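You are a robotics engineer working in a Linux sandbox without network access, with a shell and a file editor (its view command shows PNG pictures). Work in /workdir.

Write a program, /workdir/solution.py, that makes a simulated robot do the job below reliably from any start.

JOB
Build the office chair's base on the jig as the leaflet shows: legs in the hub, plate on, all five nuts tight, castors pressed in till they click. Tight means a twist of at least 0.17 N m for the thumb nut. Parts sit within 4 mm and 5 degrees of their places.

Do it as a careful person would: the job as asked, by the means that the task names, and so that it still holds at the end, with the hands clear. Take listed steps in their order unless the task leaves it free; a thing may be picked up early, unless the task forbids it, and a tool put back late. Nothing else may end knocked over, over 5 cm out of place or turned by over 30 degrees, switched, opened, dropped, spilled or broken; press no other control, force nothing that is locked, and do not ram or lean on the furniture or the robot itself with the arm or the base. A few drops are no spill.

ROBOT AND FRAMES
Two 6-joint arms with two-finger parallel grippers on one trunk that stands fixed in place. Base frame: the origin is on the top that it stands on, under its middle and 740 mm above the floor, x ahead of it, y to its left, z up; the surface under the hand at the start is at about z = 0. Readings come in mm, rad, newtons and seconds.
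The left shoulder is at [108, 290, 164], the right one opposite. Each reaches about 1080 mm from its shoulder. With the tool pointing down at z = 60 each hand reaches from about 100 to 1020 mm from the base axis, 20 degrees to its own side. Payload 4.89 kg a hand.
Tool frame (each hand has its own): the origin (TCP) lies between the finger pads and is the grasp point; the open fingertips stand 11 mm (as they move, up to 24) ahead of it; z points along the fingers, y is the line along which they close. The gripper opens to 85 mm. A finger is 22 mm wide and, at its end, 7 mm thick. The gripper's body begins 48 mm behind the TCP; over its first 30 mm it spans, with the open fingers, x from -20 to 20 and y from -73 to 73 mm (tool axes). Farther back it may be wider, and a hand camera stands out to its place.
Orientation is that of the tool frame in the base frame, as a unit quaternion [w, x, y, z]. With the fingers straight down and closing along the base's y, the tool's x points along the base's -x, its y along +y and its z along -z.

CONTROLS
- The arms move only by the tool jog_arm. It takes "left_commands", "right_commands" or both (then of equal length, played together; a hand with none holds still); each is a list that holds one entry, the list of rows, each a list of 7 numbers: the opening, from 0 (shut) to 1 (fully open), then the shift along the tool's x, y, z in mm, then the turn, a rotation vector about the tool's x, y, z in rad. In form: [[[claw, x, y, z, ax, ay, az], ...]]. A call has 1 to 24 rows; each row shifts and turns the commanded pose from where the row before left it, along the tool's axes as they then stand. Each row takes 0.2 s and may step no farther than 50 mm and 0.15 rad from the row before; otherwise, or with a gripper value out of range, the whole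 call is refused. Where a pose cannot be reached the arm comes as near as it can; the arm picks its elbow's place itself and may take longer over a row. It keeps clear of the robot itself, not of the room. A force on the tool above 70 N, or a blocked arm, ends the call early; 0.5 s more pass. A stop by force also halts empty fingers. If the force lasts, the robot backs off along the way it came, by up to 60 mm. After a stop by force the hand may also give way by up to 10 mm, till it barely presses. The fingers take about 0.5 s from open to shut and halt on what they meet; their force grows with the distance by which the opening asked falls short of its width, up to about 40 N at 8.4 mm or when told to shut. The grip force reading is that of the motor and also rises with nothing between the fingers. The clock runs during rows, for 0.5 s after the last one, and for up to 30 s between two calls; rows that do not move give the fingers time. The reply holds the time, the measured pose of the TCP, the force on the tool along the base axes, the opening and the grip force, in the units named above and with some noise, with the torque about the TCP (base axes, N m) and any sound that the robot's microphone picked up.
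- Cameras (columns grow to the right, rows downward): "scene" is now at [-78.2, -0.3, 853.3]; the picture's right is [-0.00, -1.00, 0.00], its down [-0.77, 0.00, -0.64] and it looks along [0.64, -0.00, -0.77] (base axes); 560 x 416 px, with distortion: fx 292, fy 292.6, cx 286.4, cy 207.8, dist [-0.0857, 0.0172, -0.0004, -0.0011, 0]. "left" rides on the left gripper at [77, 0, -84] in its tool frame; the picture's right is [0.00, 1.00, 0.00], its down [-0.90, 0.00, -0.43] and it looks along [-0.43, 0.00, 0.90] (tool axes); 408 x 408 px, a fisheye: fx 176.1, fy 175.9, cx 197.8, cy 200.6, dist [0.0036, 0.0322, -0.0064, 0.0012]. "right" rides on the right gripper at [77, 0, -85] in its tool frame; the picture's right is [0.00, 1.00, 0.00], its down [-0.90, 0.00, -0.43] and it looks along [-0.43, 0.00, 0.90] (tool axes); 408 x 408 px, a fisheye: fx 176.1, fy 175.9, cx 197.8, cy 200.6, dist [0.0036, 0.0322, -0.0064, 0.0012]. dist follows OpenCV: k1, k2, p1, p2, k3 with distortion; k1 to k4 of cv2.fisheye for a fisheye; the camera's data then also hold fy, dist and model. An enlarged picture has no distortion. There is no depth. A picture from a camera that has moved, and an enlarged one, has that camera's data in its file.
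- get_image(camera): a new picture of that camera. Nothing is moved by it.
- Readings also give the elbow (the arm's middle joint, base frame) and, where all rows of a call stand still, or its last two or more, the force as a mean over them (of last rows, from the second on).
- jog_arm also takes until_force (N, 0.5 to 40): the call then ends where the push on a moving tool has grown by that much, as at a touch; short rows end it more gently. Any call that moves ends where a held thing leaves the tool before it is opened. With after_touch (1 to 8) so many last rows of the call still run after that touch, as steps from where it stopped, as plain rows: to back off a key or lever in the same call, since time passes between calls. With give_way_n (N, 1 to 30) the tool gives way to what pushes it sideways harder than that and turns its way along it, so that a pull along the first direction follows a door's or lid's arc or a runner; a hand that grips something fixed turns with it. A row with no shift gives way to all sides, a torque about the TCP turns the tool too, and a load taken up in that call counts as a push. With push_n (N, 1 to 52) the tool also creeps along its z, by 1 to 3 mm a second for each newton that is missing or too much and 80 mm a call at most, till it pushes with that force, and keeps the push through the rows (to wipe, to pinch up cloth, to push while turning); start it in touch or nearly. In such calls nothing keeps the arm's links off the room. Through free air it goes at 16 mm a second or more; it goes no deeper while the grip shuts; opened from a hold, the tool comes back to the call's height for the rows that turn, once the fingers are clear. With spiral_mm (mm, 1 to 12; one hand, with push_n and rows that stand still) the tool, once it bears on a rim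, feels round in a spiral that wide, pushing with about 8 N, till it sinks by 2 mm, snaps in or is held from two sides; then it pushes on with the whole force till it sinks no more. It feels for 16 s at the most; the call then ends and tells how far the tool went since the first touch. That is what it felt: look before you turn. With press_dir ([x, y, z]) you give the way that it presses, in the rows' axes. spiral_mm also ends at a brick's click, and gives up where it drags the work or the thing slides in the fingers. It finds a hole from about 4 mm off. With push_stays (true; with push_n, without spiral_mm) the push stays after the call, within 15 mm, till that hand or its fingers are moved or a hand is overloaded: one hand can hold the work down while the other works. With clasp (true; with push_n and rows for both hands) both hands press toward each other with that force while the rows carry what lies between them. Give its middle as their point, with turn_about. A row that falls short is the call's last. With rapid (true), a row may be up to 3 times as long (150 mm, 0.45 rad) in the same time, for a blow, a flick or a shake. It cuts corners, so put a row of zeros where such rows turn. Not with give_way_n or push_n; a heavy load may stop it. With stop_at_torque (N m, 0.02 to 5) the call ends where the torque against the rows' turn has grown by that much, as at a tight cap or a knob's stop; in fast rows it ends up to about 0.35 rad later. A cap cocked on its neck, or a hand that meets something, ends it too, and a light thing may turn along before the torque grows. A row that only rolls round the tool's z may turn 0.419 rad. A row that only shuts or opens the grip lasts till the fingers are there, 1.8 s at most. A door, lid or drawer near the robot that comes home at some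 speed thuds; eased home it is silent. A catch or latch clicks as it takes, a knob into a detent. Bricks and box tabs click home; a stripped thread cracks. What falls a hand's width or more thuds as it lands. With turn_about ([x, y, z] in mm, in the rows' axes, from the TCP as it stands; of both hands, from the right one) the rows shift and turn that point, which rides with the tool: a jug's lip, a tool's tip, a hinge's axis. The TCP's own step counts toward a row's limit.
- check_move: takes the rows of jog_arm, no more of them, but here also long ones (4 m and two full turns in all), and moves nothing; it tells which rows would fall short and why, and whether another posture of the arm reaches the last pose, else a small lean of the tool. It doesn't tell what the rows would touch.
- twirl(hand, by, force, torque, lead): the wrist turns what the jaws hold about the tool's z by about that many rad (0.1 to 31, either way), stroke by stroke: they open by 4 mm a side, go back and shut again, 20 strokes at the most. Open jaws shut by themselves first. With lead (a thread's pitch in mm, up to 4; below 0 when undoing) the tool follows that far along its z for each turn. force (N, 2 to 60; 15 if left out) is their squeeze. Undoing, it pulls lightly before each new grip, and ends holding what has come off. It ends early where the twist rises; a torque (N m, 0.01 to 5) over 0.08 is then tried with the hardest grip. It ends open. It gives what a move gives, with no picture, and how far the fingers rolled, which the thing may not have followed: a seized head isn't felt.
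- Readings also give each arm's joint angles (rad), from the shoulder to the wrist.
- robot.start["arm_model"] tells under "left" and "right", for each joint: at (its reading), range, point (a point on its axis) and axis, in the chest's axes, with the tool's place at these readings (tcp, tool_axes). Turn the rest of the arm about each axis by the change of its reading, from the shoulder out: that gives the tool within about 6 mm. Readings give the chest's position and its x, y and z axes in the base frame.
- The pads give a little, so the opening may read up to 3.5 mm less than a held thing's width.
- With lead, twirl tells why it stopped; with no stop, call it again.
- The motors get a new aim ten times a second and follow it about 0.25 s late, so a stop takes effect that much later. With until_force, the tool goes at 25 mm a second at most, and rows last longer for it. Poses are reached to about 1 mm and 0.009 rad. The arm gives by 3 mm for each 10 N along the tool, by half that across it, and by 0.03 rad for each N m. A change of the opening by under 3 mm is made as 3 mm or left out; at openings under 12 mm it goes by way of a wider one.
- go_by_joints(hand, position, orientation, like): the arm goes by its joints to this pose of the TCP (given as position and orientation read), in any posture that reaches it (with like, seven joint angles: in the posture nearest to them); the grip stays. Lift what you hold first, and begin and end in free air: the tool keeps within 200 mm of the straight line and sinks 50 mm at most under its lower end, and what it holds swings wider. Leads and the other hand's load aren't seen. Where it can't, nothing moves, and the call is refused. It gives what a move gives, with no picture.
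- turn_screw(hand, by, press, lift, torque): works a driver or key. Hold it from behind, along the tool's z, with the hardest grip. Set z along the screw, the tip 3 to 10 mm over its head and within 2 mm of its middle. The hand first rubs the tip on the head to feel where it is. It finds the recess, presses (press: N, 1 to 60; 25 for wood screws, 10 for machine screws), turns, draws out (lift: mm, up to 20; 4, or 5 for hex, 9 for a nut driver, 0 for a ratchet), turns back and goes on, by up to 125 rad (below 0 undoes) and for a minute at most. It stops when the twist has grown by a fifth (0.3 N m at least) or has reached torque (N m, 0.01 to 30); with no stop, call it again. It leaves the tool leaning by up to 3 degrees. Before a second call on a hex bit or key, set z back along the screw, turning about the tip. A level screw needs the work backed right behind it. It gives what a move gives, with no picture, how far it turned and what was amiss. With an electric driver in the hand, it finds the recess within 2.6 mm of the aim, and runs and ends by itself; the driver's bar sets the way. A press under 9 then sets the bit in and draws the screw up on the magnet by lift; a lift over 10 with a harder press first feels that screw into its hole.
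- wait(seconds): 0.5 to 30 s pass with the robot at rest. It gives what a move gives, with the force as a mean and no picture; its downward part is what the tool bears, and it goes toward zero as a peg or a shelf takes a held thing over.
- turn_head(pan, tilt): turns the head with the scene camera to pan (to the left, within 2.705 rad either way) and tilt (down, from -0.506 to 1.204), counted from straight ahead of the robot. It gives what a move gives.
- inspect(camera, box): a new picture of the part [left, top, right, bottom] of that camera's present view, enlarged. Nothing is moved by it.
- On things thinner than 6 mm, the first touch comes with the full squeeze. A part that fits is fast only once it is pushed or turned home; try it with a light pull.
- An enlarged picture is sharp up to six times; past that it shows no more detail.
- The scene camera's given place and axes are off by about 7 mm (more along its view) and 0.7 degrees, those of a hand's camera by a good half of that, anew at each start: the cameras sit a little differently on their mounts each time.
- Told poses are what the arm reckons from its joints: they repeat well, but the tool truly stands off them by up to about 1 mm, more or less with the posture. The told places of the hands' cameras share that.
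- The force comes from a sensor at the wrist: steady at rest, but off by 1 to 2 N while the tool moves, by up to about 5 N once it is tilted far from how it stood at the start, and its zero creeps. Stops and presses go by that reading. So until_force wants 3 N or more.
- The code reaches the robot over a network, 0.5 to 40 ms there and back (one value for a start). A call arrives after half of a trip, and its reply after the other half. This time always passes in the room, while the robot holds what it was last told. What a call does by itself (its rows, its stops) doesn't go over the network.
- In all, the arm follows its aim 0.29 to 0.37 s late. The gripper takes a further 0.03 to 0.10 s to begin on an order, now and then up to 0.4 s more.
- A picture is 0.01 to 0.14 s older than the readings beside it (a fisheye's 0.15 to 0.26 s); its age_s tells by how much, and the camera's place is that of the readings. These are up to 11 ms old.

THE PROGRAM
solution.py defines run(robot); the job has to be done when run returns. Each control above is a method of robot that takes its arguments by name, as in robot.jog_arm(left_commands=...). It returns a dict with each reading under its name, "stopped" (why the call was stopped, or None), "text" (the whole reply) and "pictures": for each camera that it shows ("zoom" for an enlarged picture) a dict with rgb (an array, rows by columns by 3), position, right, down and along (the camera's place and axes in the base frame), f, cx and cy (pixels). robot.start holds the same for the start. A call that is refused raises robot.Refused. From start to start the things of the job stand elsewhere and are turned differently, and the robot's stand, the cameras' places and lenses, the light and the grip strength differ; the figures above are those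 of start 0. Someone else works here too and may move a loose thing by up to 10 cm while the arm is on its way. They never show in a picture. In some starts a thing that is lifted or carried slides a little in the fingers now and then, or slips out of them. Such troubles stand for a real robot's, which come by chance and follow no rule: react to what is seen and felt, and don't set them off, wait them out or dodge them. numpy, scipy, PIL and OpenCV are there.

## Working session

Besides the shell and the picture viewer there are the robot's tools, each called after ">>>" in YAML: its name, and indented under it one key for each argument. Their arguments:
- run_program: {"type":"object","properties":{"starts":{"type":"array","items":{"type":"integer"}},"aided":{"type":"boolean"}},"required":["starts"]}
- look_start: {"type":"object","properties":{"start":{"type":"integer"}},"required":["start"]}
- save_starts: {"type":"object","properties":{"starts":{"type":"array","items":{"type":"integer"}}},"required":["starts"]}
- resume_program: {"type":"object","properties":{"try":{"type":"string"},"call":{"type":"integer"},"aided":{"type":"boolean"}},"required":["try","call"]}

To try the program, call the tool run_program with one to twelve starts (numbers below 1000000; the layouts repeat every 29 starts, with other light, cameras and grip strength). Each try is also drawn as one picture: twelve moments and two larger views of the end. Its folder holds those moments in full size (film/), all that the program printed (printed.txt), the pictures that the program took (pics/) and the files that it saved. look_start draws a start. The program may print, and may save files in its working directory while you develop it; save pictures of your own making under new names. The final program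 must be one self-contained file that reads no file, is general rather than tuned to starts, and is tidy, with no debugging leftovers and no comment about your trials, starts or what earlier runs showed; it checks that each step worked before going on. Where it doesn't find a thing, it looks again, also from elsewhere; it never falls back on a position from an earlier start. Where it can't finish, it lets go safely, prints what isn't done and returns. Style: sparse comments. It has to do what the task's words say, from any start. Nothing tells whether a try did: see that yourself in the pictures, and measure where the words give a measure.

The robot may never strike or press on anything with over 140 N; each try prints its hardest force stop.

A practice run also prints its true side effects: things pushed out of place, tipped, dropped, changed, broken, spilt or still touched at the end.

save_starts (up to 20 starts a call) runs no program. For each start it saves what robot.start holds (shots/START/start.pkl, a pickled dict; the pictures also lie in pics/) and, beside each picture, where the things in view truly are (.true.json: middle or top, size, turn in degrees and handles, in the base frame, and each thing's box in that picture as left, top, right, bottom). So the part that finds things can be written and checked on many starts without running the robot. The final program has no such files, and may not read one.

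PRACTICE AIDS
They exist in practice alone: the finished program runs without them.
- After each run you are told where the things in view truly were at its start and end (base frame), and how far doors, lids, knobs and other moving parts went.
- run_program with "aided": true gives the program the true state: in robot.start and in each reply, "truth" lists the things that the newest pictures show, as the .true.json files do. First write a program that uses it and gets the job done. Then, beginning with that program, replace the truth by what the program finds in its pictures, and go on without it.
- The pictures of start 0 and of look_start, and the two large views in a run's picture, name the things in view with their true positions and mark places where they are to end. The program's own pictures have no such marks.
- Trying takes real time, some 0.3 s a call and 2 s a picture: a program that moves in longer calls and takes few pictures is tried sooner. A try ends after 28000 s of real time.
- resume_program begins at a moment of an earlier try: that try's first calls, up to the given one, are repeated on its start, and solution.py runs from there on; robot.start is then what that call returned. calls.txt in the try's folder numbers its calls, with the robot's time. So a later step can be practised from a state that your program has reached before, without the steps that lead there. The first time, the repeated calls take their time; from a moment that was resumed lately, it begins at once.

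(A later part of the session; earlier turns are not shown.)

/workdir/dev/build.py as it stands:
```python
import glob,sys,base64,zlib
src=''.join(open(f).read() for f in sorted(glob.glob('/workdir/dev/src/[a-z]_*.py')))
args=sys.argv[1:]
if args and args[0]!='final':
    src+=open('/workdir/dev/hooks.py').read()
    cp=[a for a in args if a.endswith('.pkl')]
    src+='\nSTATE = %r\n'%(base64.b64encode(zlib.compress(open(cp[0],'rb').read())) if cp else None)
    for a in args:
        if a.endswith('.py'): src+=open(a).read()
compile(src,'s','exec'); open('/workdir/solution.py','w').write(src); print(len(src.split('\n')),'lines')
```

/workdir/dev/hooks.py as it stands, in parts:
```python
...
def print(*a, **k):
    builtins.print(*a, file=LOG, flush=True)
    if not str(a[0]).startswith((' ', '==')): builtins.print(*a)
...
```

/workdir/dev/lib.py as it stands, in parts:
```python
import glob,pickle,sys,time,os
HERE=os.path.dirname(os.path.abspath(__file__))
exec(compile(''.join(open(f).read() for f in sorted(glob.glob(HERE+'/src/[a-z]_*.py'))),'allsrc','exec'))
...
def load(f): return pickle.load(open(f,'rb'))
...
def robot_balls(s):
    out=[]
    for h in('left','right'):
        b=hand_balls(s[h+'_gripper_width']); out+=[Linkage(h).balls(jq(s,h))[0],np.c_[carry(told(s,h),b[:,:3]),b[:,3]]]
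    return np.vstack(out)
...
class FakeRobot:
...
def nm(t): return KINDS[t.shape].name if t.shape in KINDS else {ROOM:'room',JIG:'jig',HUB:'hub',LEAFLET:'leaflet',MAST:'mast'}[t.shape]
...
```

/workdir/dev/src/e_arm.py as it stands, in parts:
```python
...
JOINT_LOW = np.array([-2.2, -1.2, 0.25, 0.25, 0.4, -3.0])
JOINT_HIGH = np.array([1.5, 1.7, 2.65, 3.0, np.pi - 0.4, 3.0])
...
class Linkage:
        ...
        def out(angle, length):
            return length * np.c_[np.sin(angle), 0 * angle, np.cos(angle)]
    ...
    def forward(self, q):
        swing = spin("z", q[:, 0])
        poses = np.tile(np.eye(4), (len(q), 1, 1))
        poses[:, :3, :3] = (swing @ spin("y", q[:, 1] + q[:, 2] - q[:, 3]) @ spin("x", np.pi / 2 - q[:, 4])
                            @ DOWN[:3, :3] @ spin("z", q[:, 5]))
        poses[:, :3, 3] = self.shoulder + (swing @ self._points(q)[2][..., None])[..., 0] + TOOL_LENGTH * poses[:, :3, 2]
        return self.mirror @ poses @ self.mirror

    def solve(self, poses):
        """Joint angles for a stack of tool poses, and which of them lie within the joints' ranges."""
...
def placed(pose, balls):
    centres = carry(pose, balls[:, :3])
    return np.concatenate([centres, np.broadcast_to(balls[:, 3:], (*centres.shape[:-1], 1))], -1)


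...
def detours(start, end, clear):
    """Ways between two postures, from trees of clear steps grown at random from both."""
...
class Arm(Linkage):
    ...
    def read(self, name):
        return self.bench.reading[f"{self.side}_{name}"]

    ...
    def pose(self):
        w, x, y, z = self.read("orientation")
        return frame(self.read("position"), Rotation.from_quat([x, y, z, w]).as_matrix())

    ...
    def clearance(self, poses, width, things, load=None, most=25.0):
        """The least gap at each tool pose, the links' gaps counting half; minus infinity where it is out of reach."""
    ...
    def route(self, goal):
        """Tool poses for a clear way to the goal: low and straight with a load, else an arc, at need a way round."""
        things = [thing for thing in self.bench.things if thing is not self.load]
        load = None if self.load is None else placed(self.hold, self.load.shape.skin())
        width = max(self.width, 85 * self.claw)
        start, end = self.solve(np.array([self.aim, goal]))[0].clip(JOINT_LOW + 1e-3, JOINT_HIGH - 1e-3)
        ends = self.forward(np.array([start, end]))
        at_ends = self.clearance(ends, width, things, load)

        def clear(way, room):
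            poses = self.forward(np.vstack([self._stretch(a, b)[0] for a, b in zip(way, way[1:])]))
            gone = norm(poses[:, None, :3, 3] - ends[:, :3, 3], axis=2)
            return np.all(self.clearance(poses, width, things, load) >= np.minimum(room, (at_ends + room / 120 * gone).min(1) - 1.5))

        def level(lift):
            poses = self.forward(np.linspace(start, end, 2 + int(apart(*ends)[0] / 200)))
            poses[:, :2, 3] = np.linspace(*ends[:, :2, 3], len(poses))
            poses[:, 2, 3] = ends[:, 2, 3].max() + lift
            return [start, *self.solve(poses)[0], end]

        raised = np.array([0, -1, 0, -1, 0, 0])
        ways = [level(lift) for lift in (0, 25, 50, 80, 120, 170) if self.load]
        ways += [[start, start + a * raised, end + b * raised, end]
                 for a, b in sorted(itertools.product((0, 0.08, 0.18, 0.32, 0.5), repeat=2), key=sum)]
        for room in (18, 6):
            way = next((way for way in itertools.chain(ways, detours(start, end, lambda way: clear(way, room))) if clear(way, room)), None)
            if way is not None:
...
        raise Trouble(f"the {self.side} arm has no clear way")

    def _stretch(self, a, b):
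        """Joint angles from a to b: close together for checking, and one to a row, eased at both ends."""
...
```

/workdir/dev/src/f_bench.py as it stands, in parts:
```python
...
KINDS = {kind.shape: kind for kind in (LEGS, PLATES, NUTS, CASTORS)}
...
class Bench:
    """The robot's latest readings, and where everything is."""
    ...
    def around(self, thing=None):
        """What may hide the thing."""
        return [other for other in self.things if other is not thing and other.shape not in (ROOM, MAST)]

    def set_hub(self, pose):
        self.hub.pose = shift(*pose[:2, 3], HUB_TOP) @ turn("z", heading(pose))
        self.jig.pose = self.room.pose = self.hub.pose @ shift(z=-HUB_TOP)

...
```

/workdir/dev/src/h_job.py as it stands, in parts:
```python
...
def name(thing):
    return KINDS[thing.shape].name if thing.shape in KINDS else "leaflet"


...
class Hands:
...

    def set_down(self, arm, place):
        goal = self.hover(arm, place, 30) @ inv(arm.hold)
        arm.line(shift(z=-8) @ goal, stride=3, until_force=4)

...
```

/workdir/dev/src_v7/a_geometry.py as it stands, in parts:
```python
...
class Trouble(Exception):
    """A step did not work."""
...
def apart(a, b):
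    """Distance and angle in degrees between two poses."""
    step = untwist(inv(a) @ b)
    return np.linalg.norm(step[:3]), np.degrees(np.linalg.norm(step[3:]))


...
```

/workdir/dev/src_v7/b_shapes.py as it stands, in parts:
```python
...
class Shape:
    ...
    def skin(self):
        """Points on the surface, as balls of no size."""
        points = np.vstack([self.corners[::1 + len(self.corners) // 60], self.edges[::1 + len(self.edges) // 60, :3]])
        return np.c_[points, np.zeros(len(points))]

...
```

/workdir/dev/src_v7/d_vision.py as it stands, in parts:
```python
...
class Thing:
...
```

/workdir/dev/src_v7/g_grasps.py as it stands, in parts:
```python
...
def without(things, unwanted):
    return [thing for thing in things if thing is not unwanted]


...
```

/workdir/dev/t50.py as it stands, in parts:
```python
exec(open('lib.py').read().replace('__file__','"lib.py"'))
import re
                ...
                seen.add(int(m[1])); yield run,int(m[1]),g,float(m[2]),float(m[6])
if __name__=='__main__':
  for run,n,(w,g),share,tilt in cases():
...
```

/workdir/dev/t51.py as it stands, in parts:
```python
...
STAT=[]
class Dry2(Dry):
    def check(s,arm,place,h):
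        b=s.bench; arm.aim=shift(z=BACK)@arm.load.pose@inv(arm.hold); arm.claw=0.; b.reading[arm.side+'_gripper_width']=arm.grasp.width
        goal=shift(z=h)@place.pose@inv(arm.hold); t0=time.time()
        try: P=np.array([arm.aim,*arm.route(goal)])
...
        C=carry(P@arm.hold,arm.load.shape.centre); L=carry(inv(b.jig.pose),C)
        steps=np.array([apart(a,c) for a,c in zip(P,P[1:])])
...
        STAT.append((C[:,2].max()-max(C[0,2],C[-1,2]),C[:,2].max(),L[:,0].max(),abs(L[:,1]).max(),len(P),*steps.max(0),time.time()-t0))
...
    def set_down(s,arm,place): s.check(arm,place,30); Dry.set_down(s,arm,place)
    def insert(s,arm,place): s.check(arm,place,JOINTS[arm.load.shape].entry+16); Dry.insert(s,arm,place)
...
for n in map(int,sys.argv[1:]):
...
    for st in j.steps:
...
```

```bash
cd /workdir/dev; grep -n "def level" -A8 src/e_arm.py | head -20; grep -n "rim = height" -A6 src/h_job.py; python3 - <<'EOF'
s=open('t51.py').read()
s=s.replace("except Trouble as e: print('NOWAY',name(arm.load)); return","except Trouble as e: print('NOWAY',s.n,name(arm.load)); s.tell(arm,goal); return")
s=s.replace("        STAT.append(","        if C[:,2].max()-max(C[0,2],C[-1,2])>120: print('HIGH',s.n,name(arm.load),C[:,2].max()); s.tell(arm,goal)\n        STAT.append(")
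s=s.replace("    def set_down(","""    def tell(s,arm,goal):
        things=without(s.bench.things,arm.load); load=placed(arm.hold,arm.load.shape.skin()); E=np.array([arm.aim,goal])
        print('   ',arm.side,E[0,:3,3],E[1,:3,3],'q',*arm.solve(E)[0],arm.solve(E)[1],arm.clearance(E,arm.width,things,load))
        pickle.dump((s.n,arm.side,E,arm.hold,arm.width,nm(arm.load),s.bench.hub.pose,s.bench.leaflet.pose,[(nm(t),t.pose,t.loose) for t in things if t.shape in KINDS]),open(f'/tmp/route_{s.n}_{len(STAT)}.pkl','wb'))
    def set_down(""",1)
s=s.replace("j=Dry2(n)","j=Dry2(n); j.n=n")
open('t51.py','w').write(s)
EOF
rm -f /tmp/route_*; (python3 t51.py 0 3 6 > /tmp/o1.txt 2>&1 &) ; python3 t51.py 15 9; sleep 45; cat /tmp/o1.txt
```

```text
236:        def level(lift):
237-            poses = self.forward(np.linspace(start, end, 2 + int(apart(*ends)[0] / 200)))
238-            poses[:, :2, 3] = np.linspace(*ends[:, :2, 3], len(poses))
239-            poses[:, 2, 3] = ends[:, 2, 3].max() + lift
240-            return [start, *self.solve(poses)[0], end]
241-
242-        raised = np.array([0, -1, 0, -1, 0, 0])
243-        ways = [level(lift) for lift in (0, 25, 50, 80, 120, 170) if self.load]
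244-        ways += [[start, start + a * raised, end + b * raised, end]
171:            rim = height()
172-            if rim > play:
173-                arm.press(10, spiral_mm=4)
174-                if play / 2 < height() < rim - 4:
175-                    arm.line(shift(z=-3 - height()) @ arm.aim, stride=2.5, until_force=4)
176-                self.measure_hold(arm)
177-            if height() <= play:
{'leg': 90, 'clamp plate': 180, 'thumb nut': 240, 'castor': 366, 'leaflet': 54}
HIGH 15 castor 286.6069156793222
    left [413.35 208.77  80.97] [888.1    1.97 153.72] q [-0.13 -0.08  2.53  2.48  1.05 -1.5 ] [0.09 1.05 0.81 2.02 0.53 1.75] [ True  True] [11.62 16.  ]
HIGH 9 castor 639.2257287599424
    left [918.27 444.27  80.97] [ 527.63 -115.85  153.72] q [-0.04  1.06  0.73  1.81  2.09  1.52] [0.4  0.79 1.1  1.16 0.74 0.69] [ True  True] [15.24 16.  ]
rise, top, x, |y|, rows, step, angle, s
[[ 27.09 135.79  51.13 401.04  32.    26.92   6.67   0.03]
 [ 43.71 160.81 140.38 446.89  36.    28.05   7.04   0.08]
 [ 60.76 179.57 196.67 505.49  42.6   30.15   7.23   0.31]
 [145.93 285.63 271.75 521.08  53.84  30.85   7.26   0.68]
 [499.53 639.23 277.98 854.41  73.    31.51   7.32   3.06]] 35
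```

```bash
sleep 60; cat /tmp/o1.txt; ls /tmp/route_*
```

```text
{'leg': 90, 'clamp plate': 180, 'thumb nut': 240, 'castor': 366, 'leaflet': 54}
HIGH 0 castor 461.4720247163293
    left [862.99 470.77  80.97] [938.1  101.97 153.72] q [-0.2   0.72  1.51  2.75  1.66  0.16] [-0.03  1.15  0.58  1.67  0.52  1.51] [ True  True] [25. 16.]
NOWAY 3 thumb nut
    left [440.   572.    82.21] [607.7   45.   120.01] q [-0.71 -0.01  2.32  2.31  1.57 -0.51] [ 0.4   0.49  1.55  2.04  1.57 -2.35] [ True  True] [ 5.42 16.53]
HIGH 3 thumb nut 899.2833707716724
    left [359.04 462.69  85.9 ] [707.48  17.65 123.7 ] q [-0.36 -0.14  2.4   2.07  1.86 -0.95] [0.31 0.59 1.49 2.35 1.34 2.46] [ True  True] [ 9.7  16.52]
NOWAY 3 thumb nut
    left [594.19 635.62  85.9 ] [652.94 104.32 123.7 ] q [-0.77  0.31  1.99  2.34  1.22 -1.43] [ 0.19  0.58  1.38  1.73  1.3  -2.28] [ True  True] [ 6.87 12.43]
HIGH 3 thumb nut 532.0693871129864
    left [927.07 241.54  77.95] [639.64 -25.54 115.75] q [-0.18  1.04  0.95  1.97  0.61  1.54] [ 0.73  0.88  1.06  1.56  2.47 -1.1 ] [ True  True] [ 3.36 16.51]
HIGH 3 castor 335.2853444828763
    right [538.42 269.44 108.77] [931.28  10.23 162.52] q [0.75 0.74 1.45 2.77 1.37 2.85] [ 0.12  1.11  0.91  2.91  0.7  -1.43] [ True  True] [11.06 14.19]
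NOWAY 3 castor
    left [542.06 444.85 103.4 ] [432.66 177.46 168.31] q [-0.78  0.27  2.12  1.72  0.69 -2.38] [ 0.56  0.25  1.8   1.56  2.13 -1.64] [ True  True] [ 7.13 16.  ]
rise, top, x, |y|, rows, step, angle, s
[[ 26.58 139.9   55.24 401.01  32.    25.94   6.62   0.04]
 [ 44.64 165.69 143.16 438.8   34.5   28.19   7.13   0.09]
 [ 58.83 181.54 204.53 489.21  44.    30.16   7.26   1.31]
 [377.52 496.77 275.41 528.83  73.    31.06   7.26   4.39]
 [800.48 899.28 358.55 553.33 105.    31.32   7.4    5.11]] 51
/tmp/route_0_12.pkl
/tmp/route_15_12.pkl
/tmp/route_3_26.pkl
/tmp/route_3_27.pkl
/tmp/route_3_28.pkl
/tmp/route_3_32.pkl
/tmp/route_9_33.pkl
```

```bash
cd /workdir/dev; cat > t52.py <<'EOF'
exec(open('lib.py').read().replace('__file__','"lib.py"'))
SHN={k.name:k.shape for k in KINDS.values()}
def setup(f):
    n,side,E,hold,w,ln,hub,leaf,ts=load(f); b=Bench(FakeRobot(n)); b.set_hub(hub); b.leaflet.pose=leaf; b.things+=[Thing(SHN[k],T,l) for k,T,l in ts]
    arm=getattr(b,side); arm.load=Thing(SHN[ln],E[0]@hold,True); arm.hold=hold; arm.aim=E[0]; arm.claw=0.; b.reading[side+'_gripper_width']=w
    return b,arm,E
if __name__=='__main__':
 for f in sorted(glob.glob('/tmp/route_*.pkl')):
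    b,arm,E=setup(f); print(f,arm.side,nm(arm.load),E[0,:3,3],E[1,:3,3],'leaflet',b.leaflet.pose[:2,3],'hub',b.hub.pose[:2,3])
    q0,q1=arm.solve(E)[0]; ld=placed(arm.hold,arm.load.shape.skin())
    for lift in (0,80,170):
        P=arm.forward(np.linspace(q0,q1,9)); P[:,:2,3]=np.linspace(*E[:,:2,3],9); P[:,2,3]=E[:,2,3].max()+lift
        q,ok=arm.solve(P); out=[]
        for k in range(9):
            if not ok[k]: out.append('range'+str(np.flatnonzero((q[k]<=JOINT_LOW)|(q[k]>=JOINT_HIGH))+1)); continue
            cs=[(arm.clearance(P[k:k+1],arm.width,[t],ld)[0],nm(t)) for t in b.things]+[(arm.clearance(P[k:k+1],arm.width,[],ld)[0]-.01,'self')]; c=min(cs)
            out.append(f'{c[1][:4]}{c[0]:.0f}' if c[0]<18 else '.')
        print('    ',lift,*out)
EOF
python3 t52.py
```

```text
/tmp/route_0_12.pkl left castor [862.99 470.77  80.97] [938.1  101.97 153.72] leaflet [388.2  -21.89] hub [665.  95.]
     0 . . . . . . . . leg16
     80 . . . . . . . . leaf16
     170 . . . . . . . . range[3]
/tmp/route_15_12.pkl left castor [413.35 208.77  80.97] [888.1    1.97 153.72] leaflet [365.39 -33.8 ] hub [615.  -5.]
     0 . . . . . . . . leg16
     80 . . . . . . . . leaf18
     170 . . . . . . . . .
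/tmp/route_3_26.pkl left thumb nut [359.04 462.69  85.9 ] [707.48  17.65 123.7 ] leaflet [387.89  71.45] hub [665.  45.]
     0 leaf10 . . . . . . clam8 hub17
     80 leaf10 . . . . . . . .
     170 leaf10 . . . . . . . .
/tmp/route_3_27.pkl left thumb nut [927.07 241.54  77.95] [639.64 -25.54 115.75] leaflet [387.89  71.45] hub [665.  45.]
     0 leaf4 leaf-1 leaf-6 leaf-11 leaf-12 leaf-11 leaf-1 thum4 hub17
     80 leaf4 leaf-0 leaf-5 leaf-10 leaf-12 leaf-10 leaf1 leaf15 self4
     170 leaf4 leaf-0 leaf-6 range[3] range[3] range[3] leaf-3 leaf15 self-0
/tmp/route_3_28.pkl right castor [538.42 269.44 108.77] [931.28  10.23 162.52] leaflet [387.89  71.45] hub [665.  45.]
     0 self7 . . . . . . . leaf14
     80 self-6 . . . . . . . .
     170 self-32 self11 . . . . . . .
/tmp/route_3_32.pkl left castor [542.06 444.85 103.4 ] [432.66 177.46 168.31] leaflet [387.89  71.45] hub [665.  45.]
     0 leaf7 leaf4 leaf5 leaf12 . . . leg12 leg16
     80 leaf7 leaf4 leaf5 leaf12 . . . . .
     170 leaf7 leaf4 leaf5 leaf12 . . . . .
/tmp/route_9_33.pkl left castor [918.27 444.27  80.97] [ 527.63 -115.85  153.72] leaflet [480.56  21.19] hub [715.  45.]
     0 leaf17 . cast-8 cast5 . . . . leg16
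     80 leaf16 . . . . . . . .
     170 range[3] range[3] range[3] . . . . . .
```

```bash
cd /workdir/dev; python3 - <<'EOF'
from ed import *
s=open('src/e_arm.py').read()
a=s.index("        raised = np.array([0, -1, 0, -1, 0, 0])"); b=s.index("        raise Trouble(f\"the {self.side} arm has no clear way\")")
s=s[:a]+'''        def around(room):
            return detours(start, end, lambda way: clear(way, room))

        raised = np.array([0, -1, 0, -1, 0, 0])
        low = [level(lift) for lift in (0, 25, 50, 80, 120, 170) if self.load]
        direct = low + [[start, start + a * raised, end + b * raised, end]
                        for a, b in sorted(itertools.product((0, 0.08, 0.18, 0.32, 0.5), repeat=2), key=sum)]
        for room, ways in ((18, low), (12, low), (18, direct), (7, low), (18, around(18)), (6, direct), (6, around(6)), (3, direct)):
            for way in ways:
                if clear(way, room):
                    return [pose for a, b in zip(way, way[1:]) if abs(a - b).max() > 1e-3 for pose in self.forward(self._stretch(a, b)[1])]
'''+s[b:]
s=s.replace("2 + int(apart(*ends)[0] / 200)","2 + int(apart(*ends)[0] / 150)")
open('src/e_arm.py','w').write(s)
EOF
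cat > t53.py <<'EOF'
exec(open('t52.py').read().split("if __name__")[0])
for f in sorted(glob.glob('/tmp/route_*.pkl')):
    b,arm,E=setup(f); t0=time.time()
    try: P=np.array(arm.route(E[1])); print(f,len(P),'top',P[:,2,3].max(),'x',P[:,0,3].max(),'least',arm.clearance(P,arm.width,b.things,placed(arm.hold,arm.load.shape.skin())).min(),f'{time.time()-t0:.1f}s')
    except Trouble as e: print(f,e)
EOF
python3 t53.py; mkdir -p /tmp/keep; mv /tmp/route_* /tmp/keep/; (python3 t51.py 3 1 2 > /tmp/o1.txt 2>&1 &) ; python3 t51.py 5 8 10 11; sleep 5; cat /tmp/o1.txt
```

```text
/tmp/route_0_12.pkl 28 top 153.72480787633228 x 938.1 least 13.327809466228548 0.1s
/tmp/route_15_12.pkl 37 top 160.06019865696803 x 888.1 least 12.389359962208164 0.1s
/tmp/route_3_26.pkl 37 top 125.33239217862695 x 707.4774784599038 least 9.50668434010197 0.6s
/tmp/route_3_27.pkl 89 top 554.126379472307 x 1014.35212143733 least 3.8061475490401335 6.0s
/tmp/route_3_28.pkl 45 top 163.470540110174 x 931.2829568045806 least 7.294893823104957 0.7s
/tmp/route_3_32.pkl 27 top 168.30610748356872 x 542.9959430323344 least 3.9214207846764566 10.0s
/tmp/route_9_33.pkl 45 top 203.72480787633236 x 922.1141104817599 least 15.38393254347595 0.2s
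{'leg': 90, 'clamp plate': 180, 'thumb nut': 240, 'castor': 366, 'leaflet': 54}
rise, top, x, |y|, rows, step, angle, s
[[ 25.23 132.86  47.95 401.27  35.    24.31   6.22   0.04]
 [ 26.79 149.7  154.87 463.96  39.25  27.19   6.64   0.1 ]
 [ 35.16 167.78 221.09 515.12  44.    28.38   6.81   0.23]
 [ 56.98 177.64 273.13 555.97  47.99  28.95   7.06   0.68]
 [ 59.4  196.75 273.13 583.02  61.    31.1    7.27   0.75]] 68
```

```bash
cd /workdir/dev; sleep 30; cat /tmp/o1.txt; cp -r src src_v8; python3 build.py dev; wc -l ../solution.py; python3 -c "import ast;ast.parse(open('../solution.py').read())"; grep -c e43 ../solution.py; tail -5 ../solution.py
```

```text
{'leg': 90, 'clamp plate': 180, 'thumb nut': 240, 'castor': 366, 'leaflet': 54}
HIGH 3 thumb nut 532.0693871129864
    left [927.07 241.54  77.95] [639.64 -25.54 115.75] q [-0.18  1.04  0.95  1.97  0.61  1.54] [ 0.73  0.88  1.06  1.56  2.47 -1.1 ] [ True  True] [ 3.36 16.51]
HIGH 1 castor 539.3802910008767
    left [593.27 448.99  79.69] [ 675.6  -306.77  155.39] q [-0.6   0.41  1.87  1.77  0.95  0.81] [ 0.73  0.94  1.05  2.77  1.57 -0.01] [ True  True] [25.    7.59]
rise, top, x, |y|, rows, step, angle, s
[[ 25.03 132.88  46.45 401.06  35.    23.97   6.24   0.05]
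 [ 26.64 149.03 132.38 447.21  37.    27.04   6.76   0.46]
 [ 30.39 169.58 197.18 510.45  45.    28.26   7.11   1.32]
 [231.5  367.32 273.13 559.54  55.95  30.03   7.21  11.75]
 [433.27 539.38 358.55 590.67  90.    31.46   7.22  17.12]] 50
1909 lines
1908 ../solution.py
0
            except Exception: print('NUMERIC', traceback.format_exc()); raise
        return g
    setattr(Job, _m, _wrap(getattr(Job, _m)))

STATE = None
```

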